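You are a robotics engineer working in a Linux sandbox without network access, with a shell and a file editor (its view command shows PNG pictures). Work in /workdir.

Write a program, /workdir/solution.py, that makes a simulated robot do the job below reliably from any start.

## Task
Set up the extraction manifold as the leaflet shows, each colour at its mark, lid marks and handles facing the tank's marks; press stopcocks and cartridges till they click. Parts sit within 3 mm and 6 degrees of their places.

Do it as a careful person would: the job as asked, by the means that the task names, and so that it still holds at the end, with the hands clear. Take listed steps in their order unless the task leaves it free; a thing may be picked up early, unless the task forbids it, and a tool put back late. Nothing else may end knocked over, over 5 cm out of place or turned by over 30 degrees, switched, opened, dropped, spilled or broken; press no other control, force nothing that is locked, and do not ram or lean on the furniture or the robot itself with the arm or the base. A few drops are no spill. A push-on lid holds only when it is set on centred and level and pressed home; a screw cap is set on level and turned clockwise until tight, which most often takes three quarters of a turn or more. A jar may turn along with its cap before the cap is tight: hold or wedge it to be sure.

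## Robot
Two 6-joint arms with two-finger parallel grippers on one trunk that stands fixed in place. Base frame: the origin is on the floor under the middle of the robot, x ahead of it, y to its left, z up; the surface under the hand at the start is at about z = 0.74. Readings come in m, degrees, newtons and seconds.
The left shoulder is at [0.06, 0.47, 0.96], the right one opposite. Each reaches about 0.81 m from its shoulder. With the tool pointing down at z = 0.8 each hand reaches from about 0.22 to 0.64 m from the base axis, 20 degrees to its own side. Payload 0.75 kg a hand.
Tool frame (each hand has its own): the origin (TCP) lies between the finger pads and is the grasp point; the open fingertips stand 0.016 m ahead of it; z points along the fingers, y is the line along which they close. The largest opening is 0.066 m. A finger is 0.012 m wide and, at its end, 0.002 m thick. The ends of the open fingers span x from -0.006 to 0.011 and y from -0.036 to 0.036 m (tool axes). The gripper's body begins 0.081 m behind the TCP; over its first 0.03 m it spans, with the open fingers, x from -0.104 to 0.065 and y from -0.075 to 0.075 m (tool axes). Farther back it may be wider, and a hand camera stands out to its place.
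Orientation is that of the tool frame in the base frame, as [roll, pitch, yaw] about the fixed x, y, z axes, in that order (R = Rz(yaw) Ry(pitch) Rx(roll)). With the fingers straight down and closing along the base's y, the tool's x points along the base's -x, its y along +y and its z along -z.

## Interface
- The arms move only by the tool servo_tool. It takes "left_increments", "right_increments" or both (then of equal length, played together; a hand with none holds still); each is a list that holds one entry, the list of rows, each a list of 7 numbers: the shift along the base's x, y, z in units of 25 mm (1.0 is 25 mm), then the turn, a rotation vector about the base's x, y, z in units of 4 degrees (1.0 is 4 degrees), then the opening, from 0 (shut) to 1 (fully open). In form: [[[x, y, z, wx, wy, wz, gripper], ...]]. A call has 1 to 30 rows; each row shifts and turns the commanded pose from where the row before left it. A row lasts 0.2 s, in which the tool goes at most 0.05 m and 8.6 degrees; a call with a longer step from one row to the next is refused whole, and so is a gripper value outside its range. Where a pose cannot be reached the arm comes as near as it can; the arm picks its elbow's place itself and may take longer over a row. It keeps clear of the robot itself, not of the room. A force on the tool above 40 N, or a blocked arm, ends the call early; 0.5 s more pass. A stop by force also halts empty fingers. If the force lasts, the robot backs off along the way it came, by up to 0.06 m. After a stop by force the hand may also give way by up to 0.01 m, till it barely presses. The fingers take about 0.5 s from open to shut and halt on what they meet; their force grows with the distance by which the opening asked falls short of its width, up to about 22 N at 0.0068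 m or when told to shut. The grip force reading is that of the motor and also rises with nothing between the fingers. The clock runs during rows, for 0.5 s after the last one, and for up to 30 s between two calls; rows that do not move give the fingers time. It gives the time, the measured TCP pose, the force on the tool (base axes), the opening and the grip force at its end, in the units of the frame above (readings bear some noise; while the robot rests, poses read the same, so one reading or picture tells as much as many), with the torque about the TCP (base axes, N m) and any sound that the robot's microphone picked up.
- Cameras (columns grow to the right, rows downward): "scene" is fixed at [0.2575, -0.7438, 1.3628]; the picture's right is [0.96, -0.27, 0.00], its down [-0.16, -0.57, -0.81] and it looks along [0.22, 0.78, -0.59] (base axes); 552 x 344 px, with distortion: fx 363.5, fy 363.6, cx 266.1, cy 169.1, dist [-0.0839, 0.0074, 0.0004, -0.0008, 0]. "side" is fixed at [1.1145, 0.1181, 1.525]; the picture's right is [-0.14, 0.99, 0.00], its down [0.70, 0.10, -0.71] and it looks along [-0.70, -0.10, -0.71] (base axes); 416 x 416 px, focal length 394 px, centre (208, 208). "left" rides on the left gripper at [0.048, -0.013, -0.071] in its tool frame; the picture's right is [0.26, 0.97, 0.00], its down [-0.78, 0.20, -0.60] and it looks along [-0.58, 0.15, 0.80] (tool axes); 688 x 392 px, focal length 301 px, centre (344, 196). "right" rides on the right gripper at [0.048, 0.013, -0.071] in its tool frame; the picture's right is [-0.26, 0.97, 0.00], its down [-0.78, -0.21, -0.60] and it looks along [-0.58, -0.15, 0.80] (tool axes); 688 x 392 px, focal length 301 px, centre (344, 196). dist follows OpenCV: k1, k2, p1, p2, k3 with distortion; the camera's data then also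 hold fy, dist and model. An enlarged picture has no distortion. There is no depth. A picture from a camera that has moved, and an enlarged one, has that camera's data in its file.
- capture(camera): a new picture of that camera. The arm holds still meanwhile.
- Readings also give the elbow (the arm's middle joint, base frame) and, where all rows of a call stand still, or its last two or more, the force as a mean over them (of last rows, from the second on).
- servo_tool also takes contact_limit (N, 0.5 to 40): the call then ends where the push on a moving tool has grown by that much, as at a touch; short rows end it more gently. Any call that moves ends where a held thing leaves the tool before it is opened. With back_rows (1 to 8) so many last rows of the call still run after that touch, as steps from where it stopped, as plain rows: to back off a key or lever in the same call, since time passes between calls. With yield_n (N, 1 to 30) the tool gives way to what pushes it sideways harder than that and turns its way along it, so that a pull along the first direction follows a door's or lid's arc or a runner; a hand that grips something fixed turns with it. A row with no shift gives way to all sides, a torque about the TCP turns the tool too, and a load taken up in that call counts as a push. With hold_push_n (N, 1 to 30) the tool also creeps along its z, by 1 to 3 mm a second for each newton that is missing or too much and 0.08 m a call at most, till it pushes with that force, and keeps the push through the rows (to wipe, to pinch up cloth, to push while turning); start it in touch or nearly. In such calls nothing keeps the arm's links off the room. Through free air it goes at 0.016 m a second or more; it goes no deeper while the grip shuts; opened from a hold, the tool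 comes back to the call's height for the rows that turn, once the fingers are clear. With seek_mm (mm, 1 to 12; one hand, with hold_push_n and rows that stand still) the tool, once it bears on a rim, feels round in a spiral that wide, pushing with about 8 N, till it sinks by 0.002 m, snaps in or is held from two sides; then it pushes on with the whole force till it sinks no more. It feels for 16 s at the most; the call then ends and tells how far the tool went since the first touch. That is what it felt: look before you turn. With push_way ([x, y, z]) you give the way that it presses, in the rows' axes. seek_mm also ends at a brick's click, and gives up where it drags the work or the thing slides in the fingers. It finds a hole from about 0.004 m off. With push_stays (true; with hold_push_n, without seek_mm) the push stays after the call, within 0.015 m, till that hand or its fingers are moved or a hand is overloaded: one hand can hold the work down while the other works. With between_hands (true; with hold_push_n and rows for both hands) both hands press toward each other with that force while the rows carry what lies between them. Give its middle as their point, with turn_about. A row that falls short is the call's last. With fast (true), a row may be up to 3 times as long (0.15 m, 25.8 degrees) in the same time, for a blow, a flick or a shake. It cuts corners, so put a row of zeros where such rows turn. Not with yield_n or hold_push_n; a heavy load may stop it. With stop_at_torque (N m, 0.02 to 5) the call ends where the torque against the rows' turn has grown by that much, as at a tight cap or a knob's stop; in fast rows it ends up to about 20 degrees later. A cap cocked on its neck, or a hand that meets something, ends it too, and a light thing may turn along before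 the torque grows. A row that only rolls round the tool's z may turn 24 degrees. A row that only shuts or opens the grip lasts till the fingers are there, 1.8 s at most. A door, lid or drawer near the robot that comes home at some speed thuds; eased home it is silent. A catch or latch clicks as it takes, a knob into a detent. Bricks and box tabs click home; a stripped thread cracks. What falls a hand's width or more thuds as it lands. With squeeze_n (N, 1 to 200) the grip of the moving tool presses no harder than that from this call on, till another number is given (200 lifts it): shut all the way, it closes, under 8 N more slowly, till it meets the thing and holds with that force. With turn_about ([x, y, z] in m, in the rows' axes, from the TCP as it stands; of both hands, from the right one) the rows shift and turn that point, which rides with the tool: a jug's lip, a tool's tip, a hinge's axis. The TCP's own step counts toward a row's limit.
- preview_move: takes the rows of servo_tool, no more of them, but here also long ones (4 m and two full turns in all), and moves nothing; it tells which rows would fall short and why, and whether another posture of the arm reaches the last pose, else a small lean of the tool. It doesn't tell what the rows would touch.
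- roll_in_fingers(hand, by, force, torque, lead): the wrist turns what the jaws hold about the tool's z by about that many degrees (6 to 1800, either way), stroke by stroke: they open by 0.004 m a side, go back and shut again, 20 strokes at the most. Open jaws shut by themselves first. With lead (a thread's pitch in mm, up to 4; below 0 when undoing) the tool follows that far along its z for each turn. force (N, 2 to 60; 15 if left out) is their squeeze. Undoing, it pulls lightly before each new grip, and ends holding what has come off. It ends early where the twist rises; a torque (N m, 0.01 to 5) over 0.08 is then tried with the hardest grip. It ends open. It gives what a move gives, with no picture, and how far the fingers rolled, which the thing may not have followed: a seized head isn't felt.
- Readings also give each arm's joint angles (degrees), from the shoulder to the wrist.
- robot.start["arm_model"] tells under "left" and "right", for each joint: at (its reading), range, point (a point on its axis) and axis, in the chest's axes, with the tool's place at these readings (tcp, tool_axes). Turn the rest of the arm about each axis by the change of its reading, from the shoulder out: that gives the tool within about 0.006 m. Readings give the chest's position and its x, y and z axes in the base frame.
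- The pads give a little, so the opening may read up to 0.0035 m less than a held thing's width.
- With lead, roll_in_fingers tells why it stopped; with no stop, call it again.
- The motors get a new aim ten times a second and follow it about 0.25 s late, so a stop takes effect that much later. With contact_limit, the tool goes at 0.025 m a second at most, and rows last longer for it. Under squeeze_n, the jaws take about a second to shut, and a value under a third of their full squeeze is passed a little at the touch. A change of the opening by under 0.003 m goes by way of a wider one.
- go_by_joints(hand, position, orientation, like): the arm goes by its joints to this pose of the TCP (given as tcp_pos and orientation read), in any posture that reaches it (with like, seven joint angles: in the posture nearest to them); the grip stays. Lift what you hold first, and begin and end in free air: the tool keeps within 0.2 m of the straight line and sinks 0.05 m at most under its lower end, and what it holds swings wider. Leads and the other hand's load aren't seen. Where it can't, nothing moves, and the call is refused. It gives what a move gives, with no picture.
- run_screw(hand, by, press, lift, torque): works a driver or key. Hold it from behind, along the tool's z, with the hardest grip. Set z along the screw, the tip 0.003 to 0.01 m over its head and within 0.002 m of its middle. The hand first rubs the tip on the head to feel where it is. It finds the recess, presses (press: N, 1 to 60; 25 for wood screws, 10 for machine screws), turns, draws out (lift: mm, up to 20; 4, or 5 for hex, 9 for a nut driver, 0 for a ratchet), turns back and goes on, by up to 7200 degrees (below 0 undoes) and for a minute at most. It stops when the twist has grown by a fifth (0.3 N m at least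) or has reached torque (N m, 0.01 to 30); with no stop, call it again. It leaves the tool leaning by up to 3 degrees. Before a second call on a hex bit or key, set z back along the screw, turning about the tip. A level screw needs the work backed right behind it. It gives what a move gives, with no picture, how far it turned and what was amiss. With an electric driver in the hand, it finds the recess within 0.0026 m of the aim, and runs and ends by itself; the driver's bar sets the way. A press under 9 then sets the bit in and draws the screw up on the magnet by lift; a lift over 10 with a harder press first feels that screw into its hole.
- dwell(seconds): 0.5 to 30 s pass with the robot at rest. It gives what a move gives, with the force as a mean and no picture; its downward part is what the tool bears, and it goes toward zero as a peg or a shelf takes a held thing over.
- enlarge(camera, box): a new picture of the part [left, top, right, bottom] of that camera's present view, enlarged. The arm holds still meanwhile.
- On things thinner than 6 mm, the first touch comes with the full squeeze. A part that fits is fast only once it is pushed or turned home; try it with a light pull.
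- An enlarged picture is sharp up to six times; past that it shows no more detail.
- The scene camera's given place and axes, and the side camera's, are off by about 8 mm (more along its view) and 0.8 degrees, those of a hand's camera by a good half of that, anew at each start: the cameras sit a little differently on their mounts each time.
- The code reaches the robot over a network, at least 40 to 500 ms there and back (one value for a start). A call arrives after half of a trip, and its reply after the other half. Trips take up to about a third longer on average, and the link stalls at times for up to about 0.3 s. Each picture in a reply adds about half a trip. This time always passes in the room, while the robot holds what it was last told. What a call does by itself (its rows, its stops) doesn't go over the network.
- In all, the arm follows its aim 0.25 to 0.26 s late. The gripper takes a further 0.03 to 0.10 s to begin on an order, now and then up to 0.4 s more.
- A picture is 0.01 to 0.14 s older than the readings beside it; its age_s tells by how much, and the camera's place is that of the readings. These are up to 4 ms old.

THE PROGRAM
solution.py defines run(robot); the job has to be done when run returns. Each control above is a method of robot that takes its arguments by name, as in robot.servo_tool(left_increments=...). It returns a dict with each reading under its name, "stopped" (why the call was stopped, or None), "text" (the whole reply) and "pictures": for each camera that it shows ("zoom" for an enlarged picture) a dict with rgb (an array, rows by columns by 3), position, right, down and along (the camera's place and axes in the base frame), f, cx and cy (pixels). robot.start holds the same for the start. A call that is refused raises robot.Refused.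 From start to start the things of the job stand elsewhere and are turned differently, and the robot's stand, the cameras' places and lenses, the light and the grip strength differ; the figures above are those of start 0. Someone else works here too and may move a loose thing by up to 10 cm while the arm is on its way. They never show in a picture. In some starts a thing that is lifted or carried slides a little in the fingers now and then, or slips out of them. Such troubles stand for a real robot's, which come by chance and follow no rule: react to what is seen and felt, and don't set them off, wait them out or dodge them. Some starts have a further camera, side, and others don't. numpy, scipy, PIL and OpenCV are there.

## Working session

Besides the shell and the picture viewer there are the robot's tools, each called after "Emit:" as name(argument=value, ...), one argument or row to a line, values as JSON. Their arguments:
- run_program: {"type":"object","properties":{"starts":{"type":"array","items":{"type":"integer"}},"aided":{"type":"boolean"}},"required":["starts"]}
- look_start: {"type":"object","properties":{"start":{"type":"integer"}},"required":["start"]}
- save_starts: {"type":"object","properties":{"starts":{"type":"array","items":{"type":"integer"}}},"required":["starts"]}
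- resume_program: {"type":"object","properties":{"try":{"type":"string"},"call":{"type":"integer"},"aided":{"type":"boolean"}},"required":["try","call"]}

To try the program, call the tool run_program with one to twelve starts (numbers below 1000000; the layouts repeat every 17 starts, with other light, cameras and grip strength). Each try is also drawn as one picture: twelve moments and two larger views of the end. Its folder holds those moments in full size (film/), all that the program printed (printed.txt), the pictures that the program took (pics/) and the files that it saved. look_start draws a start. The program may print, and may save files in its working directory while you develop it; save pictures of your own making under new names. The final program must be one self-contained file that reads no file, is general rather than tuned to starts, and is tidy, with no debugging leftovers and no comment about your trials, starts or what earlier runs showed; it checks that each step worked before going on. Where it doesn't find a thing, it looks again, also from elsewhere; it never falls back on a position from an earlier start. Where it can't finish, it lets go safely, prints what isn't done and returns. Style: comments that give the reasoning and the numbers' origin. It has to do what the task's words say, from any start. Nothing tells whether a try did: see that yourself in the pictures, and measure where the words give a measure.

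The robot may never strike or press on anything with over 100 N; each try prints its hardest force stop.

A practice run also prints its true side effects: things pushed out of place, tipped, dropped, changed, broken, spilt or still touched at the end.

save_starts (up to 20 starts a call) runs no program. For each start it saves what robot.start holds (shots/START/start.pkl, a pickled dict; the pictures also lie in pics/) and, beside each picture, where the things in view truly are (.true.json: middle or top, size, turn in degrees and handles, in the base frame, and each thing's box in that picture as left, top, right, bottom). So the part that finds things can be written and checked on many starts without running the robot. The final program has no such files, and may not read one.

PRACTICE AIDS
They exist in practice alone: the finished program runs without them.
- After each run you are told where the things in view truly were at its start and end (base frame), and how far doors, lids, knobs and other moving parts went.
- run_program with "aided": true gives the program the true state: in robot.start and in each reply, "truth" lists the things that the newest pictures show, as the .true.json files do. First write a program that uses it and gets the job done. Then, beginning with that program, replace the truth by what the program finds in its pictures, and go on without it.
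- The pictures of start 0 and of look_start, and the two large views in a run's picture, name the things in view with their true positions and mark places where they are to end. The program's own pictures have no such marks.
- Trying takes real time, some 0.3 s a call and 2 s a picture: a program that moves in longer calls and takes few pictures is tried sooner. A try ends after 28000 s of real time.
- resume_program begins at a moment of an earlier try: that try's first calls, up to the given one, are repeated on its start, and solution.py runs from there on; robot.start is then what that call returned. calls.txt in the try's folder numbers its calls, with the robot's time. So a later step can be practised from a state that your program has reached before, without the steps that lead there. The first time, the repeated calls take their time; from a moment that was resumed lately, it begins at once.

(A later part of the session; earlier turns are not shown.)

```bash
cd /workdir; cat src/k_steps.py src/l_fit.py src/m_job.py
```

```text
# ------------------------------------------------------------------------------------------
# Taking, passing on and letting go.
# ------------------------------------------------------------------------------------------

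EMPTY = 4 * MM  # shut fingers that read less than this hold none of the parts


def held_prior(arm):
    """How well a held part's pose is known: the pads centre it, but it may slide and swing between them."""
    frame = np.kron(np.eye(2), arm.hand[:3, :3])
    return frame @ np.diag(np.r_[np.array([3, 1, 3]) * MM, np.array([4, 10, 4]) * DEG] ** -2.0) @ frame.T


class Handler:
    def __init__(self, cell, finder):
        self.cell, self.finder = cell, finder

    def sight(self, arm, part):
        """A close look at the part; tells whether it was about as thought."""
        before = part.pose @ shift(*part.shape.middle)
        if not (self.sight_held if self.cell.holder(part) else self.sight_lying)(arm, part):
            raise Trouble(f"the {part.name} is not where it was thought to be")
        distance, angle = apart(before, part.pose @ shift(*part.shape.middle))
        return distance < 9 * MM and angle < 10 * DEG

    def sight_lying(self, arm, part):
        cell = self.cell
        view = cell.view(arm, part.corners, 15 * MM)
        fit = cell.fit(view, part, 15 * MM)
        if part.light and fit.merit < 0.72:
            other = self.finder.try_rests(view, part, view.project(carry(part.pose, part.tint))[0], part.corners[:, 2].min())
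            fit = other if other.merit > max(SPOTTED, fit.merit + 0.08) else fit
        if fit.sound:
            cell.place(part, fit.pose)
        else:
            cell.lose(part)
        return fit.sound

    def sight_held(self, arm, part):
        """See, with either arm's camera, how the part sits in the fingers: it may have swung between the pads."""
        cell, holder = self.cell, self.cell.holder(part)
        if holder.gap < EMPTY:
            raise Trouble(f"the {part.name} has slipped out")
        view, held = cell.view(arm, part.corners, 15 * MM), holder.in_hand
        reach, prior = (8 * MM, held_prior(arm)) if arm is holder else (15 * MM, belief(6, 6, 6, 6))
        fit = cell.fit(view, part, reach, prior)
        for swing in (15, -15, 30, -30, 50, -50) if fit.support < 0.7 else ():
            cell.place(part, holder.hand @ turn(1, swing * DEG) @ held)
            other = cell.fit(view, part, reach, prior)
            fit = other if other.merit > FOUND and other.evidence > fit.evidence + 3 else fit
        cell.place(part, fit.pose if fit.sound else holder.hand @ held)
        return fit.sound

    def close_on(self, arm, part, grasp):
        """Grip the part; does not, and says so, if a close look shows that the grasp needs planning anew."""
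        pose, width = grasp.poses[0], grasp.widths[0]
        arm.opening = part.opening(width)
        self.cell.go(arm, arm.joints_for(part.pose @ pose @ shift(z=-APPROACH)))
        if not self.sight(arm, part.base if part.plugged else part):
            return False
        target = part.pose @ pose
        arm.settle(target @ shift(z=-18 * MM), 1.5 * MM, loose=target[:3, 2])
        arm.glide(target, 8 * MM)
        self.take_hold(arm, part, target, width)
        return True

    @staticmethod
    def take_hold(arm, part, target, width):
        arm.settle(target, 1.2 * MM, tries=3)
        arm.grip(0)
        if arm.gap < max(EMPTY, width / 2):
            part.plugged = False
            raise Trouble(f"the fingers missed the {part.name}")
        off_centre = (inverse(arm.hand) @ target)[1, 3]
        arm.load, arm.in_hand = part, shift(y=-off_centre) @ inverse(arm.hand) @ part.pose

    def pick(self, arm, part, grasp):
        other = self.cell.other(arm)
        self.cell.park(other)
        self.finder.scan(other)
        if part.lost or not self.close_on(arm, part, grasp):
            return False
        if part.lift and not part.plugged:
            arm.glide(shift(z=part.lift) @ arm.hand)
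        return True

    def hand_over(self, part, plan):
        cell, giver, taker = self.cell, plan.arm, self.cell.other(plan.arm)
        offer = giver.joints_for(plan.site @ plan.grasp.poses[0])
        if cell.room_along(giver, offer[None])[0] < 0.9 * ROOMY:
            cell.park(taker)
        cell.go(giver, offer)
        if not self.close_on(taker, part, plan.next_grasp):
            return False
        self.let_go(giver)
        self.withdraw(giver)
        cell.park(giver)
        return True

    def lay_down(self, arm, site):
        part, hand = arm.load, site @ inverse(arm.in_hand)
        self.cell.park(self.cell.other(arm))
        self.cell.go(arm, arm.joints_for(shift(z=part.lift) @ hand))
        arm.settle(shift(z=12 * MM) @ hand, 2 * MM)
        arm.glide(hand, 6 * MM, free=False)
        self.let_go(arm)
        self.withdraw(arm)
        self.sight(arm, part)

    def slide_tank(self, plan):
        """Drag the tank to the plan's site. The soft arm trails, so it is aimed beyond by what is still missing."""
        arm, tank = plan.arm, self.cell.tank
        if not self.pick(arm, tank, plan.grasp):
            return False
        arm.load, goal, beyond = None, plan.site @ inverse(arm.in_hand), np.zeros(6)
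        for _ in range(3):
            arm.glide(nudged(goal, beyond), 6 * MM, free=False)
            beyond += 0.7 * step_between(arm.hand, goal) * [1, 1, 0, 0, 0, 0.5]
        arm.glide(arm.hand, free=False)
        arm.grip(WIDE_OPEN)
        self.cell.place(tank, arm.hand @ arm.in_hand)
        self.cell.place(tank, tank.resting()[0])
        self.withdraw(arm)
        self.cell.park(arm)
        self.cell.lose(tank)
        return True

    @staticmethod
    def let_go(arm):
        part, arm.load = arm.load, None
        arm.grip(part.opening(arm.gap + 1 * MM))

    def withdraw(self, arm):
        """Back out by the roomiest of the straight ways between backward and upward."""
        ways = []
        for share, length in itertools.product(np.linspace(0, 1, 5), (APPROACH, APPROACH / 2)):
            way = unit(share * UP - (1 - share) * arm.hand[:3, 2] + 1e-3)
            with contextlib.suppress(Trouble):
                path = arm.straight_path(shift(*way * length) @ arm.hand, 9 * MM)
                room = self.cell.room_along(arm, path)
                ways.append((3 * room.min() + room.mean() + 0.1 * length, path))
        if ways:
            arm.follow(max(ways, key=lambda way: way[0])[1])

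    def get_clear(self):
        """After trouble: note what has been lost from the fingers, and back both hands into the open."""
        cell = self.cell
        for arm in sorted(cell.arms, key=lambda arm: bool(arm.load)):
            arm.grip(0 if arm.load else min(arm.gap + 10 * MM * (arm.opening == 0), WIDE_OPEN))
            if arm.load and arm.load.plugged:
                self.let_go(arm)
            if arm.load and arm.gap < EMPTY:
                cell.lose(arm.load)
                arm.load.pose, arm.load = None, None
                arm.grip(10 * MM)
            for _ in range(3):
                if cell.room_along(arm, arm.joints[None])[0] < ROOMY / 2:
                    self.withdraw(arm)


# ------------------------------------------------------------------------------------------
# Measuring with both hands' cameras where a part is from its seat. Each picture shows the part
# and what it goes into, so the errors of the arms' readings drop out.
# ------------------------------------------------------------------------------------------

class Gauge:
    def __init__(self, cell, arm, part, seat):
        self.cell, self.arm, self.watcher, self.part, self.seat = cell, arm, cell.other(arm), part, seat
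        self.guides = [part.base] + [part.stopcock] * (part.stopcock not in (None, part))

    def at(self, height):
        return self.part.base.pose @ shift(z=height) @ self.seat

    def offsets(self):
        """How far each point of the part's foot is from its place when seated."""
        return carry(self.part.pose, self.part.foot) - carry(self.at(0), self.part.foot)

    def height(self):
        return self.offsets()[:, 2].max()

    def spin(self):
        return step_between(self.at(0), self.part.pose)[5]

    def priors(self):
        """Unknown are the steps, about the part's foot, of the part, of the manifold and of the watcher's camera."""
        return [held_prior(self.arm) if self.arm.load is self.part else belief(4, 6, 4, 8),
                belief(10, 2, 0.3, 3), belief(4, 2, 0.3, 0.6)]

    def pooled(self, fits):
        """The normal equations for the unknown steps from fits, each given with its view and thing."""
        information, pull = block_diag(*self.priors()), np.zeros(18)
        for view, thing, fit in fits:
            shares = [thing is self.part, thing is not self.part, -(view.arm is self.watcher)]
            rates = np.kron(shares, step_rates(self.part.pose[:3, 3], fit.pose[:3, 3]))
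            step, trust = fit.verdict(0.15 * MM)
            information += rates.T @ trust @ rates
            pull += rates.T @ trust @ (step_between(thing.pose, fit.pose) + step)
        return information, pull

    def measure(self, reach=6 * MM):
        """Look, and correct the poses of the part and the manifold; tells whether the part was seen."""
        cell, part, priors = self.cell, self.part, self.priors()
        zone = np.r_[part.corners, carry(part.base.pose, part.surroundings)]
        views = [cell.view(looker, zone, reach + 6 * MM) for looker in (self.arm, self.watcher)]
        unknown, thought = (part, cell.tank, views[1]), (part.pose, cell.tank.resting()[0], views[1].pose)
        for slack, loose in ((reach, belief(6, 4, 4, 8)), (2 * MM, belief(2, 2, 2, 4)), (0, belief(0.5, 0.5, 1, 2))):
            fits = []
            for view, thing in itertools.product(views, [part] + self.guides):
                watched = view.arm is self.watcher
                prior = loose + (belief(99, 99, 0.6, 3) if thing is not part else priors[0] * (not watched))
                fit = cell.fit(view, thing, slack * (1 + 0.5 * watched), prior)
                fits += [(view, thing, fit)] * bool(fit.sound)
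            information, pull = self.pooled(fits)
            foot = shift(*part.pose[:3, 3])
            pull += np.concatenate([prior @ step_between(foot, first @ inverse(now.pose) @ foot)
                                    for prior, first, now in zip(priors, thought, unknown)])
            poses = [nudged(foot, step) @ inverse(foot) @ now.pose
                     for step, now in zip(np.linalg.solve(information, pull).reshape(3, 6), unknown)]
            cell.place(cell.tank, poses[1])
            cell.place(part, poses[0], alone=True)
            views[1].pose = poses[2]
        seen = [thing for _, thing, _ in fits]
        if not any(guide in seen for guide in self.guides):
            cell.lose(part.base)
            raise Trouble(f"the {part.base.name} is not where it was")
        return part in seen

    def foreseen(self, arm):
        """The fits that a picture from where the arm stands should give."""
        view, fits = self.cell.view_of(arm, arm.wide), []
        for thing in [self.part] + self.guides:
            outline = Outline(self.cell.screen(view, thing), thing.shape, thing.pose)
            rates = 4 * outline.rates(thing.pose[:3, 3])  # enlarged, edges are good to a quarter of a pixel
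            fits.append((view, thing, Fit(thing.pose, outline, 1.0, rates.T @ rates)))
        return fits

    def ranked(self, vantages):
        """The watcher's joint angles, best first: little error to expect, and many plain edges about the seat."""
        own, part, choices = self.foreseen(self.arm), self.part, []
        foot = part.pose[:3, 3]
        across = np.vstack([np.kron([1, -1, 0], step_rates(foot, point)[:2]) for point in carry(part.pose, part.foot)])
        for joints, cost in vantages:
            with self.watcher.supposing(joints):
                fits = self.foreseen(self.watcher)
            information, _ = self.pooled([entry for entry in own + fits if entry[2].count > 20])
            cost += 3 * np.log(np.trace(across @ np.linalg.solve(information, across.T)))
            for outline in (fit.outline for _, _, fit in fits):
                near = np.linalg.norm(outline.points - foot, axis=1) < part.shape.half[0] + 35 * MM
                cost -= 2 * np.log(3 + np.sum(near * np.where(outline.either_way, 0.4, 1)))
            choices.append((cost, joints))
        return [joints for _, joints in sorted(choices, key=lambda choice: choice[0])]


# ------------------------------------------------------------------------------------------
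# Setting a part into its seat. The holes leave about a millimetre, and the arm lands no better
# than that. A part that lands on a rim is lifted and set down again: rubbing it in would drag
# the tank along.
# ------------------------------------------------------------------------------------------

# Where to aim, in the base's frame, after each miss: a measurement may be a millimetre or two off.
NUDGES = 1.4 * MM * np.array([(0, 0), (0, 1), (0, -1), (0, 0), (1, 0), (-1, 0),
                              (0, 0), (1, 1), (-1, -1), (0, 0), (-1, 1), (1, -1)])


class Fitter(Gauge):
    def __init__(self, handler, planner, arm):
        seat = planner.seat_for(arm, arm.load)[0]
        self.handler, self.planner, self.drop = handler, planner, seat[2, 3] - arm.load.seat[2, 3]
        super().__init__(handler.cell, arm, arm.load, shift(z=-self.drop) @ seat)

    def hand_at(self, height):
        return self.at(height) @ inverse(self.arm.in_hand)

    def approach(self):
        """The watcher makes sure of the base; then the part is brought over it."""
        cell, arm, part = self.cell, self.arm, self.part
        self.watcher.opening = WIDE_OPEN
        cell.park(self.watcher)
        self.handler.finder.scan(self.watcher)
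        if part.base.lost:
            raise Trouble("the tank is not where it was")
        cell.go(arm, arm.joints_for(self.hand_at(part.hover)))
        self.post_watcher()
        if arm.gap < EMPTY or not self.measure(15 * MM):
            raise Trouble(f"the {part.name} has slipped in the fingers")

    def post_watcher(self):
        cell, arm, part = self.cell, self.arm, self.part
        hands = np.array([self.hand_at(height) for height in (part.catches[0] + 3 * MM, part.hover, self.drop)])
        self.watcher.opening = WIDE_OPEN
        with arm.supposing(arm.joints_for(hands[0])):
            vantages = self.ranked(itertools.islice(self.planner.vantages(self.watcher, part), 120))
        for joints in vantages[:20]:
            with self.watcher.supposing(joints):
                room = cell.room(carry(hands, Hand.at(arm.gap).points), 7 * MM, cell.obstacles(cell.known(), self.watcher))
            with contextlib.suppress(Trouble):
                if room.min() > ROOMY / 2:
                    return cell.go(self.watcher, joints)

    def poise(self, height, tolerance, aside=(0, 0)):
        points = carry(self.arm.in_hand, np.r_[self.part.foot, 40 * MM * np.eye(3)])
        self.arm.settle(shift(*aside) @ self.hand_at(height), tolerance, points, UP, tries=6)

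    def enter(self, catch, first):
        """Bring the part's edge past the rim that it meets at this height."""
        arm, part = self.arm, self.part
        depth, downhill = max(catch - 7 * MM, self.drop - 1 * MM), np.zeros(2)
        for peck, nudge in enumerate(NUDGES):
            aside = downhill + part.base.pose[:2, :2] @ nudge
            if peck or first:
                if not nudge.any():
                    self.poise(catch + 4 * MM, 1.5 * MM)
                    self.measure()
                self.poise(catch + 3 * MM, 0.9 * MM, aside)
            arm.glide(shift(*aside) @ self.hand_at(depth), 5 * MM, free=False)
            if not part.light:
                # A long part swings in the fingers, so the hand does not feel it catch; its caught end stays high.
                self.measure()
                downhill = np.clip(downhill + part.pose[:2, 2] * 0.4 * MM / DEG, -3 * MM, 3 * MM)
            if self.height() < (catch + depth) / 2 or arm.gap < EMPTY:
                return
        raise Trouble(f"the {part.name} does not go in")

    def insert(self):
        """Put the part in and let go; tells whether it was felt to go in."""
        self.approach()
        for catch in self.part.catches[self.part.catches > self.drop + 3 * MM]:
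            self.enter(catch, catch == self.part.catches[0])
        self.arm.glide(self.hand_at(self.drop - 1 * MM), 5 * MM, free=False)
        felt = self.arm.gap > EMPTY
        self.handler.let_go(self.arm)
        return felt and self.part.light

    def fit_in(self):
        part = self.part
        felt = self.insert()
        self.cell.place(part, self.at(0) @ turn(2, self.spin()), alone=True)
        self.handler.withdraw(self.arm)
        if not self.measure(8 * MM) and not felt:
            self.cell.lose(part)
            raise Trouble(f"the {part.name} is not in its place")
        # Once past its rims, a part has less play than the 3 mm allowed.
        if self.height() > min(0.6 * part.catches.min(), 8 * MM) or np.abs(self.offsets()[:, :2]).max() > 8 * MM:
            part.plugged = False
            raise Trouble(f"the {part.name} does not sit right")
        # The rack's holes are counted from the tank's first mark, whichever way round it went in.
        play = np.zeros(2) if part.light else np.clip(self.offsets().mean(0)[:2], -2 * MM, 2 * MM)
        part.pose, part.seated = shift(*play) @ part.base.pose @ part.seat @ turn(2, self.spin()), True


class Plugger(Fitter):
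    """For stopcocks and cartridges. A pull or side push of 1.5 N undoes a stopcock's click, and then it may turn."""

    def press(self):
        """Press harder and harder till it clicks: a stopcock does at about 3 N, a cartridge at 9 N."""
        touching, tip = self.arm.joints, self.part.pose[:3, 3]
        for force in (2, 4, 7, 11, 16):
            self.arm.bear_down(force, tip, touching)
            if self.cell.missing_clicks < 0:
                break
        if force > 2:  # the hand would spring down as it opens
            self.arm.bear_down(2.5, tip, touching)

    def line_up(self, nudge):
        part, height = self.part, self.part.catches[0] + 3 * MM
        self.poise(height + 2 * MM, 2 * MM)
        self.measure()
        self.poise(height, 1.6 * MM)
        for _ in range(3):
            aside = np.r_[part.base.pose[:2, :2] @ nudge, 0]
            self.arm.ease_onto(self.arm.in_hand[:3, 3], self.at(height)[:3, 3] + aside)
            if self.arm.gap < EMPTY or not self.measure(4 * MM):
                raise Trouble(f"the {part.name} has slipped in the fingers")
            if np.linalg.norm((self.offsets().mean(0) - aside)[:2]) < 0.9 * MM:
                break

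    def sight_stopcock(self):
        """How far the stopcock's handle is turned from the marks."""
        stopcock = self.part.stopcock
        gauge = Gauge(self.cell, self.arm, stopcock, stopcock.seat)
        seen = gauge.measure()
        if stopcock.seated and self.cell.missing_clicks > 0 and not (seen and gauge.height() < 4 * MM):
            stopcock.plugged, stopcock.seated, stopcock.lost = False, False, not seen
            raise Trouble(f"the {stopcock.name} has come out")
        if stopcock.seated:
            stopcock.pose = gauge.at(0) @ turn(2, gauge.spin())
        return gauge.spin()

    def plug(self, missing):
        for nudge in NUDGES[:7]:
            self.line_up(nudge)
            if self.cell.missing_clicks > 0 and self.part.stopcock.seated:
                self.sight_stopcock()
            self.arm.lower(self.height() + 1 * MM)
            self.press()
            if self.cell.missing_clicks <= missing or (self.measure() and self.height() < 2.5 * MM):
                self.part.plugged = True
                return
            self.guides = self.guides[:1]  # the stopcock might come up with the cartridge
        raise Trouble(f"the {self.part.name} does not go in")

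    def insert(self):
        cell, arm, part = self.cell, self.arm, self.part
        missing = cell.missing_clicks  # clicks that other parts lack are not this one's concern
        if part.plugged:
            self.post_watcher()
            self.press()
        else:
            missing -= 1
            self.approach()
            self.plug(missing)
        # Of the 6 degrees allowed, some are kept for the error of the measurement and for what the cartridge does.
        limit = (2.5 if part is part.stopcock else 4) * DEG
        for corrections in range(6):
            grasp, width = inverse(part.base.pose) @ self.hand_at(0), arm.gap
            self.handler.let_go(arm)
            cell.place(part, self.at(0), alone=True)
            askew = self.sight_stopcock()
            if cell.missing_clicks <= missing and abs(askew) < limit + 0.2 * DEG * corrections or corrections == 5:
                return True
            self.handler.take_hold(arm, part, part.base.pose @ grasp, width)
            arm.glide(self.at(-1 * MM) @ turn(2, -askew) @ inverse(self.at(0)) @ arm.hand, free=False)
            self.press()


# ------------------------------------------------------------------------------------------
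# The job.
# ------------------------------------------------------------------------------------------

class Job:
    def __init__(self, robot):
        self.cell = cell = Cell(robot)
        self.finder, self.planner = Finder(cell), Planner(cell)
        self.handler = Handler(cell, self.finder)
        self.steps = [[cell.rack], cell.tubes, [cell.lid], cell.stopcocks, cell.cartridges]  # as on the leaflet
        self.tank_slid = False

    def advance(self, part):
        """Take the part one move nearer to its seat."""
        cell, handler = self.cell, self.handler
        plan = self.planner.plan(part)
        if not plan < Plan():
            self.make_way(part)
        elif plan.arm.load is not part:
            handler.pick(plan.arm, part, plan.grasp)
        elif plan.next_grasp:
            handler.hand_over(part, plan)
        elif plan.site is not None:
            handler.lay_down(plan.arm, plan.site)
        else:
            (Plugger if part.stopcock else Fitter)(handler, self.planner, plan.arm).fit_in()
        if cell.holder(part) and not part.plugged:
            handler.sight_held(cell.holder(part), part)

    def make_way(self, part):
        """The tank is slid once at most, so that it stays near where it stood."""
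        plan = Plan() if self.tank_slid or self.cell.holder(part) else self.planner.making_way(part)
        if not plan < Plan():
            raise Trouble(f"there is no way to take the {part.name} to its place")
        self.tank_slid = self.handler.slide_tank(plan)

    def put_aside(self, part):
        plan = self.planner.stopover(part)
        if not plan < Plan():
            raise Trouble(f"there is no room to lay the {part.name} down")
        self.handler.lay_down(plan.arm, plan.site)

    def install(self, part):
        troubles = 0
        for _ in range(16):
            try:
                self.finder.search([part, part.base])
                if part.lost or part.base.lost or part not in self.due():
                    break
                self.advance(part)
            except Trouble as trouble:
                print(f"{part.name}: {trouble}")
                troubles += 1
                self.recover(part, give_up=troubles % 3 == 0)
            if part.seated or troubles == 6:
                break
        if not part.seated:
            self.recover(part, give_up=True)

    def recover(self, part, give_up):
        for _ in range(3):
            with contextlib.suppress(Trouble):
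                self.handler.get_clear()
                holder = self.cell.holder(part)
                if holder:
                    seen = any(self.handler.sight_held(arm, part) for arm in (holder, self.cell.other(holder)))
                    if give_up or not seen:
                        self.put_aside(part)
                return

    def due(self):
        """The parts still missing from the first step that is not done."""
        return next(filter(None, ([part for part in step if not part.seated] for step in self.steps)), [])

    def assemble(self):
        cell, tries = self.cell, collections.Counter()
        self.finder.survey()
        while self.due() or cell.missing_clicks > 0:
            # A pop does not tell where it came from: then the cartridges are pressed again, one after the other.
            part = min(self.due() or cell.cartridges[::-1], key=tries.__getitem__)
            if tries[part] == 3:
                return
            tries[part] += 1
            part.seated = False
            self.install(part)

    def stand_back(self):
        for arm in self.cell.arms * 2:
            with contextlib.suppress(Trouble):
                if arm.load:
                    self.recover(arm.load, give_up=True)
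                self.cell.park(arm)


def run(robot):
    job = Job(robot)
    try:
        job.assemble()
    except (Trouble, robot.Refused) as trouble:
        print(f"Stopped: {trouble}")
    job.stand_back()
    undone = [f"the {part.name} is not in its place" for step in job.steps for part in step if not part.seated]
    undone += ["a stopcock or cartridge has not clicked"] * (job.cell.missing_clicks > 0)
    undone += [f"the {part.name}'s handle is askew" for part in job.cell.stopcocks
               if part.seated and apart(part.pose, part.base.pose)[1] > 6 * DEG]
    print("Not done: " + "; ".join(undone) if undone else "The manifold is set up.")
```

```bash
cd /workdir; cat src/f_arm.py src/g_cell.py
```

```text
# ------------------------------------------------------------------------------------------
# Driving an arm.
# ------------------------------------------------------------------------------------------

class Trouble(Exception):
    """A step did not go as meant; the caller looks again and tries anew."""


WIDE_OPEN = 66 * MM
# How far each joint comes to rest short of its aim, from friction: half the lost motion on reversing.
FRICTION_LAG = np.array([0.3, 0.72, 0.45, 0.18, 0.18, 0.25]) * DEG
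# Joint steps below these move the fingertips by under 0.4 mm and are not worth breaking the friction.
LEAST_STEP = np.array([0.04, 0.04, 0.06, 0.12, 0.1, 0.15]) * DEG
STIFFNESS = np.array([100, 190, 520, 24, 96, 17])  # N m per radian, measured by pressing on the bench
FASTEST_JOINT = 9 * DEG  # per row, so that the soft joints keep near the planned path


def camera_in(picture):
    pose = shift(*picture["position"])
    pose[:3, :3] = Rotation.from_matrix(np.c_[picture["right"], picture["down"], picture["along"]]).as_matrix()
    return pose


class Arm:
    """One arm with its gripper and camera. Poses given to it and by it are true ones, of the hand's frame."""

    def __init__(self, robot, side):
        self.robot, self.side = robot, side
        self.mirror = 1 if side == "right" else -1
        self.wide = robot.start["pictures"].get(side) or robot.capture(camera=side)["pictures"][side]
        self.mount = inverse(self.tcp_in(robot.start)) @ camera_in(self.wide)
        self.linkage = Linkage(shift(0.06, -0.47 * self.mirror, 0.96), inverse(FINGERTIPS) @ self.mount)
        self.gains = np.ones(3)  # that take the colour cast out of its pictures
        self.load = self.in_hand = None
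        self.clicks = 0  # heard during its calls: parts that snapped in, less those that popped out
        self.read(robot.start)
        self.opening = self.gap
        # servo_tool only takes steps. This is where they are thought to have left the motors' aim;
        # every move corrects it.
        self.aim = self.aim_for(self.joints)

    def tcp_in(self, reply):
        pose = shift(*reply[self.side + "_tcp_pos"])
        pose[:3, :3] = Rotation.from_euler("xyz", reply[self.side + "_orientation"], degrees=True).as_matrix()
        return pose

    def tcp(self, joints):
        return self.linkage.shoulder @ links(joints)[3]

    def aim_for(self, joints):
        return self.tcp(joints - sag(joints))

    def tcp_rates(self, joints):
        return twists(*joint_axes(joints), links(joints)[3][:3, 3])

    def joints_near(self, joints, tcp):
        """The joints that give a TCP pose close to theirs; damped, as a straight wrist leaves two rolls open."""
        weights = np.repeat([1, 0.1], 3)
        for _ in range(2):
            rates = self.tcp_rates(joints) * weights[:, None]
            miss = step_between(self.tcp(joints), tcp) * weights
            joints = joints + np.linalg.solve(rates.T @ rates + 2e-4 * np.eye(6), rates.T @ miss)
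        return joints

    def read(self, reply):
        joints = np.array(reply[self.side + "_joint angles"])[[0, 1, 3, 4, 5, 6]] * DEG
        joints[[0, 3, 5]] *= self.mirror
        self.take_joints(self.joints_near(joints, self.tcp_in(reply)))  # the pose is read more finely
        self.gap = reply[self.side + "_gripper_width"]

    def listen(self, reply):
        for line in reply["text"].splitlines():
            if line.startswith("heard"):
                self.clicks += line.count("snap") - line.count("pop")
        return reply

    def take_joints(self, joints):
        self.joints = joints
        if self.load:
            self.load.pose = self.hand @ self.in_hand

    @property
    def hand(self):
        return self.linkage.hand(self.joints)

    @contextlib.contextmanager
    def supposing(self, joints):
        """Think for a while of the arm, with its load, as standing at these joint angles."""
        real = self.joints
        self.take_joints(joints)
        try:
            yield
        finally:
            self.take_joints(real)

    def joints_for(self, hand):
        joints = self.linkage.posture(hand)
        if not ((joints > JOINT_RANGE[0]) & (joints < JOINT_RANGE[1])).all():
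            raise Trouble(f"the {self.side} arm does not reach")
        return joints

    def send(self, aims, **options):
        """Take the motors' aim through these TCP poses, a row each where the rows' limits allow."""
        rows = []
        for aim in aims:
            step = step_between(self.aim, aim) / np.repeat([25 * MM, 4 * DEG], 3)
            count = int(max(np.linalg.norm(step[:3]), np.linalg.norm(step[3:])) / 1.95) + 1
            rows += [(step / count).tolist() + [float(np.clip(self.opening / WIDE_OPEN, 0, 1))]] * count
            self.aim = aim
        for batch in np.array_split(rows, (len(rows) + 29) // 30):
            reply = self.robot.servo_tool(**{self.side + "_increments": [batch.tolist()]}, **options)
            self.read(self.listen(reply))
            if reply["stopped"]:
                self.aim = self.aim_for(self.joints)
                raise Trouble(f"the {self.side} arm was stopped: {reply['stopped']}")

    def follow(self, path, free=True):
        """Go through the joint angles, a row each. Moving joints are aimed ahead by their friction lag.

        A last row takes that lead off again, or the joints would creep on. In free air, what they
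        then miss tells how far off the aim was thought to be.
        """
        path = np.vstack([self.joints, path])
        moving = np.ptp(path, axis=0) > LEAST_STEP
        leads = FRICTION_LAG * np.sign(np.diff(path, axis=0)) * moving
        self.send(self.aim_for(np.vstack([path[1:] + leads, [path[-1] + leads[-1]] * 2, path[-1]])))
        if free:
            miss = self.joints_near(path[-1], self.tcp(self.joints)) - path[-1]
            stirred = moving | (np.abs(self.joints - path[0]) > 2 * LEAST_STEP)
            # Each landing also scatters by about 0.8 mm, so a short move is only half believed.
            share = 0.85 if max(np.ptp(path, axis=0).max() / 20, np.abs(miss[:3]).max()) > 0.4 * DEG else 0.45
            self.aim = nudged(self.aim, share * self.tcp_rates(path[-1]) @ (miss * stirred))

    def joint_line(self, start, end, pace=1.0):
        """Rows straight through joint space: at full pace 30 mm or 6 degrees of the tool each, eased at the ends."""
        poses = self.tcp(np.linspace(start, end, 7))
        distance, angle = np.sum([apart(a, b) for a, b in zip(poses, poses[1:])], 0)
        count = int(max(distance / 0.03, angle / (6 * DEG), np.abs(end - start).max() / FASTEST_JOINT) / pace) + 2
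        speeds = np.r_[0.5, np.ones(count - 2), 0.5]
        return start + (end - start) * (np.cumsum(speeds) / speeds.sum())[:, None]

    def straight_path(self, hand, stride):
        start = self.hand
        step = step_between(start, hand)
        count = int(max(np.linalg.norm(step[:3]) / stride, np.linalg.norm(step[3:]) / (3 * DEG))) + 1
        path = [self.joints]
        for k in range(1, count + 1):
            joints = self.joints_for(nudged(start, step * k / count))
            path += list(np.linspace(path[-1], joints, int(np.abs(joints - path[-1]).max() / FASTEST_JOINT) + 2)[1:])
        return np.array(path[1:])

    def glide(self, hand, stride=12 * MM, free=True):
        self.follow(self.straight_path(hand, stride), free)

    def settle(self, hand, tolerance=1 * MM, points=np.zeros((1, 3)), loose=None, tries=5):
        """Land again and again till the points (in the hand's frame) are in place; along loose they matter less."""
        for _ in range(tries):
            miss = carry(self.hand, points) - carry(hand, points)
            if loose is not None:
                miss -= 0.6 * np.outer(miss @ loose, loose)
            if np.linalg.norm(miss, axis=1).max() < tolerance:
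                return
            self.glide(hand)

    def ease_onto(self, point, target):
        """Bring a point of the hand down to the target, and within half a millimetre of it across.

        Rows that turn the tool scatter; rows that only shift it do not. And friction leaves each
        joint the same lag if it always comes the same way: from above, the waist swung in from one side.
        """
        side = FRICTION_LAG[0] * self.tcp_rates(self.joints)[:3, 0]
        loop = (np.outer([1, 1, 1, 1, 1, 0.75, 0.5, 0.3, 0.15, 0, 0], 22 * MM * UP)
                + np.outer([1.9, 1.9, -1, -1, 0, 0, 0, 0, 0, 0, 0], side))
        self.send(shift(*loop.T) @ self.aim)
        for count in range(9):
            x, y, z = target - carry(self.hand, point)
            if np.hypot(x, y) > (0.45 + 0.05 * count) * MM and count < 7:
                self.send(shift(*loop.T) @ shift(x, y, max(z, 0)) @ self.aim)
            elif z < -1.5 * MM:
                self.lower(-z)
            else:
                break
        above = self.joints_for(shift(z=22 * MM) @ self.hand)
        self.aim = self.aim_for(self.joints + np.clip(self.joints - above, -FRICTION_LAG, FRICTION_LAG))

    def lower(self, depth):
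        self.send(shift(z=-np.r_[np.arange(3 * MM, depth, 3 * MM), depth, depth]) @ self.aim)

    def bear_down(self, force, point, touching):
        """Press down at a point and stay so. From the joint angles at the touch, each joint is aimed
        ahead by as much as it gives under that force, so that little of it goes sideways."""
        self.follow([touching - force * self.linkage.rates(touching, point)[2, :6] / STIFFNESS], free=False)

    def grip(self, opening):
        self.opening = opening
        self.send([self.aim] * 3)

    def picture(self, box=None):
        """A picture from the hand's camera, whole or of a box in it; it also tells where the arm has crept."""
        if box is None:
            reply = self.robot.capture(camera=self.side)
        else:
            reply = self.robot.enlarge(camera=self.side, box=[float(v) for v in box])
        picture = self.listen(reply)["pictures"][self.side if box is None else "zoom"]
        self.take_joints(self.joints_near(self.joints, camera_in(picture) @ inverse(self.mount)))
        return picture


# ------------------------------------------------------------------------------------------
# The work cell: what is where, looking at it, and moving through it without touching anything.
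# ------------------------------------------------------------------------------------------

ROOMY = 20 * MM  # more room than this is not told apart
FOUND = 0.5      # the merit from which a fit is believed


class Thing:
    def __init__(self, name, shape, plate=None, flat=False):
        self.name, self.shape = name, shape
        self.plate = plate  # the level oblong by which a large thing is first spotted
        self.flat = flat    # known to stand flat on the bench
        self.pose = None
        self.lost = True    # not seen yet, or no longer seen at that pose
        self.plugged = False  # stands with its tip in its socket, clicked or not
        self.seated = False

    @property
    def middle(self):
        return carry(self.pose, self.shape.middle)

    @property
    def corners(self):
        return carry(self.pose, self.shape.corners)

    @property
    def prior(self):
        """How well its pose, when no hand holds it, is known before a new look."""
        return belief(15, 2, 0.2, 6) if self.flat or (self.seated and self.plate) else belief(10, 3, 6, 8)

    def resting(self):
        """Its pose if it stood level, and how sure that is: others may stand on a board or half on it."""
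        level = shift(*self.pose[:2, 3], BENCH + (0 if self.flat else 4 * MM)) @ turn(2, heading(self.pose[:3, 0]))
        return level, belief(1e3, 0.3, 0.1, 1e3) if self.flat else belief(1e3, 6, 10, 1e3)


class Cell:
    def __init__(self, robot):
        self.arms = self.left, self.right = Arm(robot, "left"), Arm(robot, "right")
        self.tank = Tank()
        self.rack, self.lid = Rack(self.tank), Lid(self.tank)
        self.boards = [Thing(name, shape, shape.solids[0], flat=True) for name, shape in
                       (("tube board", tube_board_shape()), ("cartridge board", cartridge_board_shape()))]
        self.leaflet = Thing("leaflet", leaflet_shape(), LEAFLET_FOOT, flat=True)
        self.tubes = [Tube(colour, self.rack) for colour in COLOURS]
        self.stopcocks = [Stopcock(colour, self.lid) for colour in COLOURS]
        self.cartridges = [Cartridge(stopcock) for stopcock in self.stopcocks]
        self.large = [self.tank, self.lid, self.rack] + self.boards + [self.leaflet]
        self.small = self.tubes + self.stopcocks + self.cartridges
        self.random = np.random.default_rng(0)

    def other(self, arm):
        return self.left if arm is self.right else self.right

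    def holder(self, thing):
        return next((arm for arm in self.arms if arm.load is thing), None)

    def known(self, but=()):
        return [thing for thing in self.large + self.small if thing.pose is not None and thing not in but]

    def manifold(self):
        return [self.tank] + [part for part in self.known() if part.seated or part.plugged]

    def place(self, thing, pose, alone=False):
        """Note a new pose of the thing; what is assembled with it goes along."""
        if thing.pose is not None and thing in self.manifold() and not alone:
            change = pose @ inverse(thing.pose)
            for other in self.manifold():
                other.pose, other.lost = change @ other.pose, False
        thing.pose, thing.lost = pose, False
        arm = self.holder(thing)
        if arm:
            arm.in_hand = inverse(arm.hand) @ pose

    @contextlib.contextmanager
    def supposing(self, thing, pose):
        """Think for a while of the thing as lying at this pose."""
        holder, poses = self.holder(thing), {other: other.pose for other in self.known()}
        if holder:
            holder.load = None
        self.place(thing, pose)
        try:
            yield
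        finally:
            for other in poses:
                other.pose = poses[other]
            if holder:
                holder.load = thing

    def lose(self, thing):
        for other in self.manifold() if thing in self.manifold() else [thing]:
            other.lost = True

    @property
    def missing_clicks(self):
        return sum(part.seated for part in self.stopcocks + self.cartridges) - self.left.clicks - self.right.clicks

    # ---- keeping clear ----

    def obstacles(self, but=(), arm=None):
        """(shape, pose) of all known things but some, and of an arm."""
        found = [(thing.shape, thing.pose) for thing in self.known(but)] + [(TRUNK, np.eye(4))]
        if arm:
            found += [(Hand.at(arm.gap).body, arm.hand), (FOREARM_SHAPE, arm.linkage.base @ links(arm.joints)[1])]
        return found

    @staticmethod
    def room(points, radii, obstacles, bench=True, most=ROOMY):
        """For each set of balls (sets by points by 3), the least distance to the obstacles and the bench."""
        flat = points.reshape(-1, 3)
        far = most + np.max(radii)
        distances = np.minimum(flat[:, 2] - BENCH if bench else far, np.full(len(flat), far))
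        x, y, z = np.ascontiguousarray(flat.T)
        low, high = np.array([x.min(), y.min(), z.min()]), np.array([x.max(), y.max(), z.max()])
        for shape, pose in obstacles:
            middle, half = carry(pose, shape.middle), np.abs(pose[:3, :3]) @ shape.half + far
            if (middle - half < high).all() and (middle + half > low).all():
                near = np.flatnonzero(np.abs(z - middle[2]) < half[2])
                near = near[(np.abs(x[near] - middle[0]) < half[0]) & (np.abs(y[near] - middle[1]) < half[1])]
                distances[near] = np.minimum(distances[near], shape.distances(carry(inverse(pose), flat[near]), far))
        return np.minimum((distances.reshape(points.shape[:-1]) - radii).min(-1), most)

    def room_along(self, arm, path):
        """The room that the arm and its load have at each of these joint angles."""
        obstacles = self.obstacles([arm.load], self.other(arm))
        hand, hands = Hand.at(max(arm.gap, arm.opening)), arm.linkage.hand(path)
        points, radii = hand.points[::2], hand.radii[::2]
        if arm.load:
            skin = carry(arm.in_hand, arm.load.shape.skin)
            points, radii = np.r_[points, skin], np.r_[radii, np.zeros(len(skin))]
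        forearm = carry(arm.linkage.base @ links(path)[1], np.outer(np.linspace(0, FOREARM, 12), UP))
        return np.minimum(self.room(carry(hands, points), radii, obstacles), self.room(forearm, 40 * MM, obstacles))

    def go(self, arm, goal):
        """Move to the joint angles: directly, by a raised way, or by a detour."""
        start = arm.joints
        ends = self.room_along(arm, np.array([start, goal]))

        def passable(corners):
            path = np.vstack([arm.joint_line(a, b, 0.5) for a, b in zip(corners, corners[1:])])
            rows = np.arange(len(path))
            # Where an end is tight, the room may grow gradually from there.
            needed = np.minimum(np.minimum(ends[0] + 2 * MM * rows, ends[1] + 2 * MM * rows[::-1]), ROOMY) - 4 * MM
            return all((self.room_along(arm, path[k::3]) > needed[k::3]).all() for k in range(min(3, len(path))))

        def ways():
            yield []
            raised = np.array([0, -1, 0, 0, 0.6, 0]) * DEG
            for a, b in sorted(itertools.product((0, 7, 15, 28), repeat=2), key=sum)[1:]:
                yield [start + a * raised] * (a > 0) + [goal + b * raised] * (b > 0)
            for k in range(80):
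                spread = np.array([8, 10, 15, 15, 15, 15]) * DEG * (1 + k / 40)
                yield [end + 18 * raised + self.random.normal(0, spread) for end in (start, goal)]

        for vias in ways():
            corners = [start] + [np.clip(via, *JOINT_RANGE * 0.96) for via in vias] + [goal]
            if passable(corners):
                arm.follow(np.vstack([arm.joint_line(a, b) for a, b in zip(corners, corners[1:])]))
                return
        raise Trouble(f"no free way for the {arm.side} arm")

    def park(self, arm):
        """Out to the arm's own side, high, fingers down, unless it is about there."""
        if arm.hand[1, 3] * arm.mirror > -0.3 or arm.hand[2, 3] < 1.04:
            self.go(arm, np.array([20 * arm.mirror, -25, 105, 0, 90, -20 * arm.mirror]) * DEG)

    # ---- looking ----

    def view(self, arm, points=None, margin=0.0):
        """A picture enlarged to the points with a margin (m) round them, or else the whole picture."""
        box = None
        if points is not None:
            whole = View(arm.wide, arm.linkage.camera(arm.joints))
            pixels, depth = whole.project(points)
            border = (margin * whole.focal / depth)[:, None]
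            low, high = np.clip([(pixels - border).min(0), (pixels + border).max(0)], 0, whole.size)
            size = whole.size * np.clip(((high - low) / whole.size).max(), 1 / 6, 1)  # sharp up to six times
            if size[0] < 0.9 * whole.size[0]:
                corner = np.clip((low + high - size) / 2, 0, whole.size - size - 0.01)
                box = np.r_[corner, corner + size]
        return self.view_of(arm, arm.picture(box))

    def view_of(self, arm, picture):
        view = View(picture, arm.linkage.camera(arm.joints), arm.gains)
        other = self.other(arm)
        view.arm, view.joints = arm, arm.joints
        view.hands = view.screens = [(Hand.at(arm.gap).screen, arm.hand), (Hand.at(other.gap).body, other.hand)]
        return view

    def screen(self, view, thing=None):
        """Let all else that may stand before the thing hide it in the view."""
        view.screens = view.hands + [(t.shape, t.pose) for t in self.known([thing]) if not t.lost]
        return view

    def fit(self, view, thing, reach, prior=None):
        """Fit the thing in the view, within reach of where it is thought to be."""
        self.screen(view, thing)
        prior = thing.prior if prior is None else prior
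        if not reach:
            return refine(view, thing.shape, thing.pose, prior, 0.8 * MM)
        guess = slide(view, thing.shape, thing.pose, reach, max(1 * MM, reach / 20), level=False)[0]
        guesses = [guess] + [thing.pose] * bool(apart(guess, thing.pose)[0] > 2 * MM)
        fit = max((refine(view, thing.shape, guess, prior, 3 * MM, thing.pose) for guess in guesses),
                  key=lambda f: f.merit)
        return refine(view, thing.shape, fit.pose, prior, 1.5 * MM, thing.pose)
```

```bash
cd /workdir; cat dev/p1.py | head -60; cat dev/aid3.py; cat mk.sh
```

```text
from v1 import *
class R: pass
def key(n):
    w=n.split(); return ' '.join(w[-2:]) if 'board' in n else (w[0]+' '+w[-1] if w[0] in CN else w[-1])
def gs(g):
    G=g.poses[0]; return f"({G[0,3]*1e3:.0f},z{G[2,3]*1e3:.0f} l{angle_between(G[:3,2],-UP)/DEG:.0f}{'^' if G[2,0]>.01 else ''})"
def mkcell(s):
    r=R(); r.start=pickle.load(open(f'/workdir/shots/{s}/start.pkl','rb')); c=Cell(r); T={key(n):t for n,t in truth(s).items()}
    for t in c.large+c.small+[c.leaflet]:
        if t.name in T: t.pose=true_pose(T[t.name])
    return c
if __name__=='__main__':
  for s in map(int,sys.argv[1:]):
    t0=time.time(); c=mkcell(s); P=Planner(c); out=[]
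    if s==5: c.tank.pose=shift(.649,.065,.74)@turn(2,-90*DEG)
    for p in [c.rack]+c.tubes+[c.lid]+c.stopcocks+c.cartridges:
        pl=P.plan(p); out.append(f"{p.name.split()[-1][:2]}:{pl.cost:.1f}"+(pl.arm.side[0].upper()+gs(pl.grasp)+(gs(pl.next_grasp) if pl.next_grasp else '') if pl.arm else ''))
        p.pose=p.base.pose@p.seat
    print(s,f'{time.time()-t0:.0f}s',' '.join(out),flush=True)
_mk=mkcell
def mkcell(s):
    c=_mk(s)
    if c.leaflet.pose is None:
        for f in sorted(glob.glob(f'/workdir/runs/01[4-9]_start{s}/v*.pkl'))[::-1][:5]:
            d=pickle.load(open(f,'rb'))
            if 'leaflet' in d['things']: c.leaflet.pose=d['things']['leaflet']
    return c
def _wrap(cls, name, before=None, after=None):
    f = getattr(cls, name)
    def g(self, *a, **k):
        if before: note(*before(self, *a))
        t = time.process_time(); r = f(self, *a, **k)
        if after: note(*after(self, r, *a), *([f'cpu {time.process_time() - t:.0f}'] if time.process_time() - t > 2 else []))
        return r
    setattr(cls, name, g)
def _off(s): o = s.offsets() / MM; return f"off {o.mean(0)} zmax {o[:, 2].max():.1f} ang {step_between(s.at(0), s.part.pose)[3:] / DEG}"
_wrap(Planner, 'plan', after=lambda s, r, p: ('PLAN', p.name, r, '' if r.site is None else r.site[:3, 3] / MM))
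_wrap(Gauge, 'ranked', after=lambda s, r, *a: ('vantage', len(r)))
_wrap(Gauge, 'measure', after=lambda s, r, *a: ('MEASURE' if isinstance(s, Fitter) else 'TAP', r, _off(s), truly(s.part)))
_wrap(Plugger, 'press', before=lambda s: ('touch', _off(s)), after=lambda s, r: ('pressed', s.cell.missing_clicks, _off(s)))
_wrap(Arm, 'ease_onto', before=lambda s, p, t: ('ease', (carry(s.hand, p) - t) / MM), after=lambda s, r, p, t: ('eased', (carry(s.hand, p) - t) / MM))
_wrap(Fitter, 'enter', after=lambda s, r, c, *a: ('ENTERED', c / MM, _off(s)))
_wrap(Arm, 'bear_down', before=lambda s, f, *p: ('bear', f))
_wrap(Job, 'install', after=lambda s, r, p: ('RESULT', p.name, p.seated, truly(p)))
_wrap(Job, 'recover', before=lambda s, *a: ('TROUBLE', sys.exc_info()[1]))
_wrap(Cell, 'lose', before=lambda s, t: ('LOSE', t.name, sys._getframe(2).f_code.co_name))
_install = Job.install
def install_(self, part):
    c = self.cell
    pickle.dump(dict(arms=[(a.linkage.errors, a.linkage.lens, a.gains, a.aim, a.opening, a.clicks, a.mount, a.wide) for a in c.arms], things=[(t.pose, t.lost, t.seated) for t in c.large + c.small], truth=DBG['truth'], calls=DBG['calls']), open(f"state_{DBG['calls']}.pkl", 'wb'))
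    note('INSTALL', part.name)
    if part.name == os.environ.get('STOP', globals().get('STOP')) or DBG['calls'] > globals().get('MAXCALLS', 2500): raise SystemExit
    _install(self, part)
Job.install = install_
_survey = Finder.survey
def survey_(self):
    c = self.cell
    if not globals().get('STATE'):
        _survey(self)
        for t in c.large + c.small: note('SURVEY', t.name, 'LOST' if t.lost else versus(t, t.pose))
        return
    d = pickle.load(open(STATE, 'rb')); DBG['truth'] = d['truth']; DBG['calls'] = d['calls']
    for a, (e, *rest) in zip(c.arms, d['arms']): a.linkage.set_errors(e); a.linkage.lens, a.gains, a.aim, a.opening, a.clicks, a.mount, a.wide = rest
    for t, s in zip(c.large + c.small, d['things']): t.pose, t.lost, t.seated = s
Finder.survey = survey_
def run(robot):
    global print
    _print = __import__("builtins").print
    def print(*a, **k): _print(*a, **k) if k or sys._getframe(1).f_code.co_name == 'run' else None
    if globals().get('STATE') and 'left_joint angles' not in robot.start: robot.start.update({k: v for k, v in robot.dwell(seconds=0.5).items() if k != 'pictures'})
    robot = Spy(robot); t0 = time.time(); job = Job(robot); cell = job.cell
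    try: job.assemble(); job.stand_back()
    except SystemExit: pass
    except Exception: note(traceback.format_exc()); print(traceback.format_exc()[-400:])
    if DBG['truth']:
        for cam in robot.start.get('pictures', ()):
            if cam in ('scene', 'side'): robot.capture(camera=cam)
        for p in [cell.rack, cell.lid] + cell.small: note('END', p.name, truly(p))
    print('seated', sum(t.seated for t in cell.known()), 'missing', cell.missing_clicks, DBG['calls'], DBG['pics'], round(time.time() - t0), round(time.process_time()), __import__("resource").getrusage(0).ru_maxrss // 1024)
#!/bin/bash
# usage: mk.sh [extra files]
cd /workdir; cat src/*.py "$@" > solution.py; python3 -m py_compile solution.py
```

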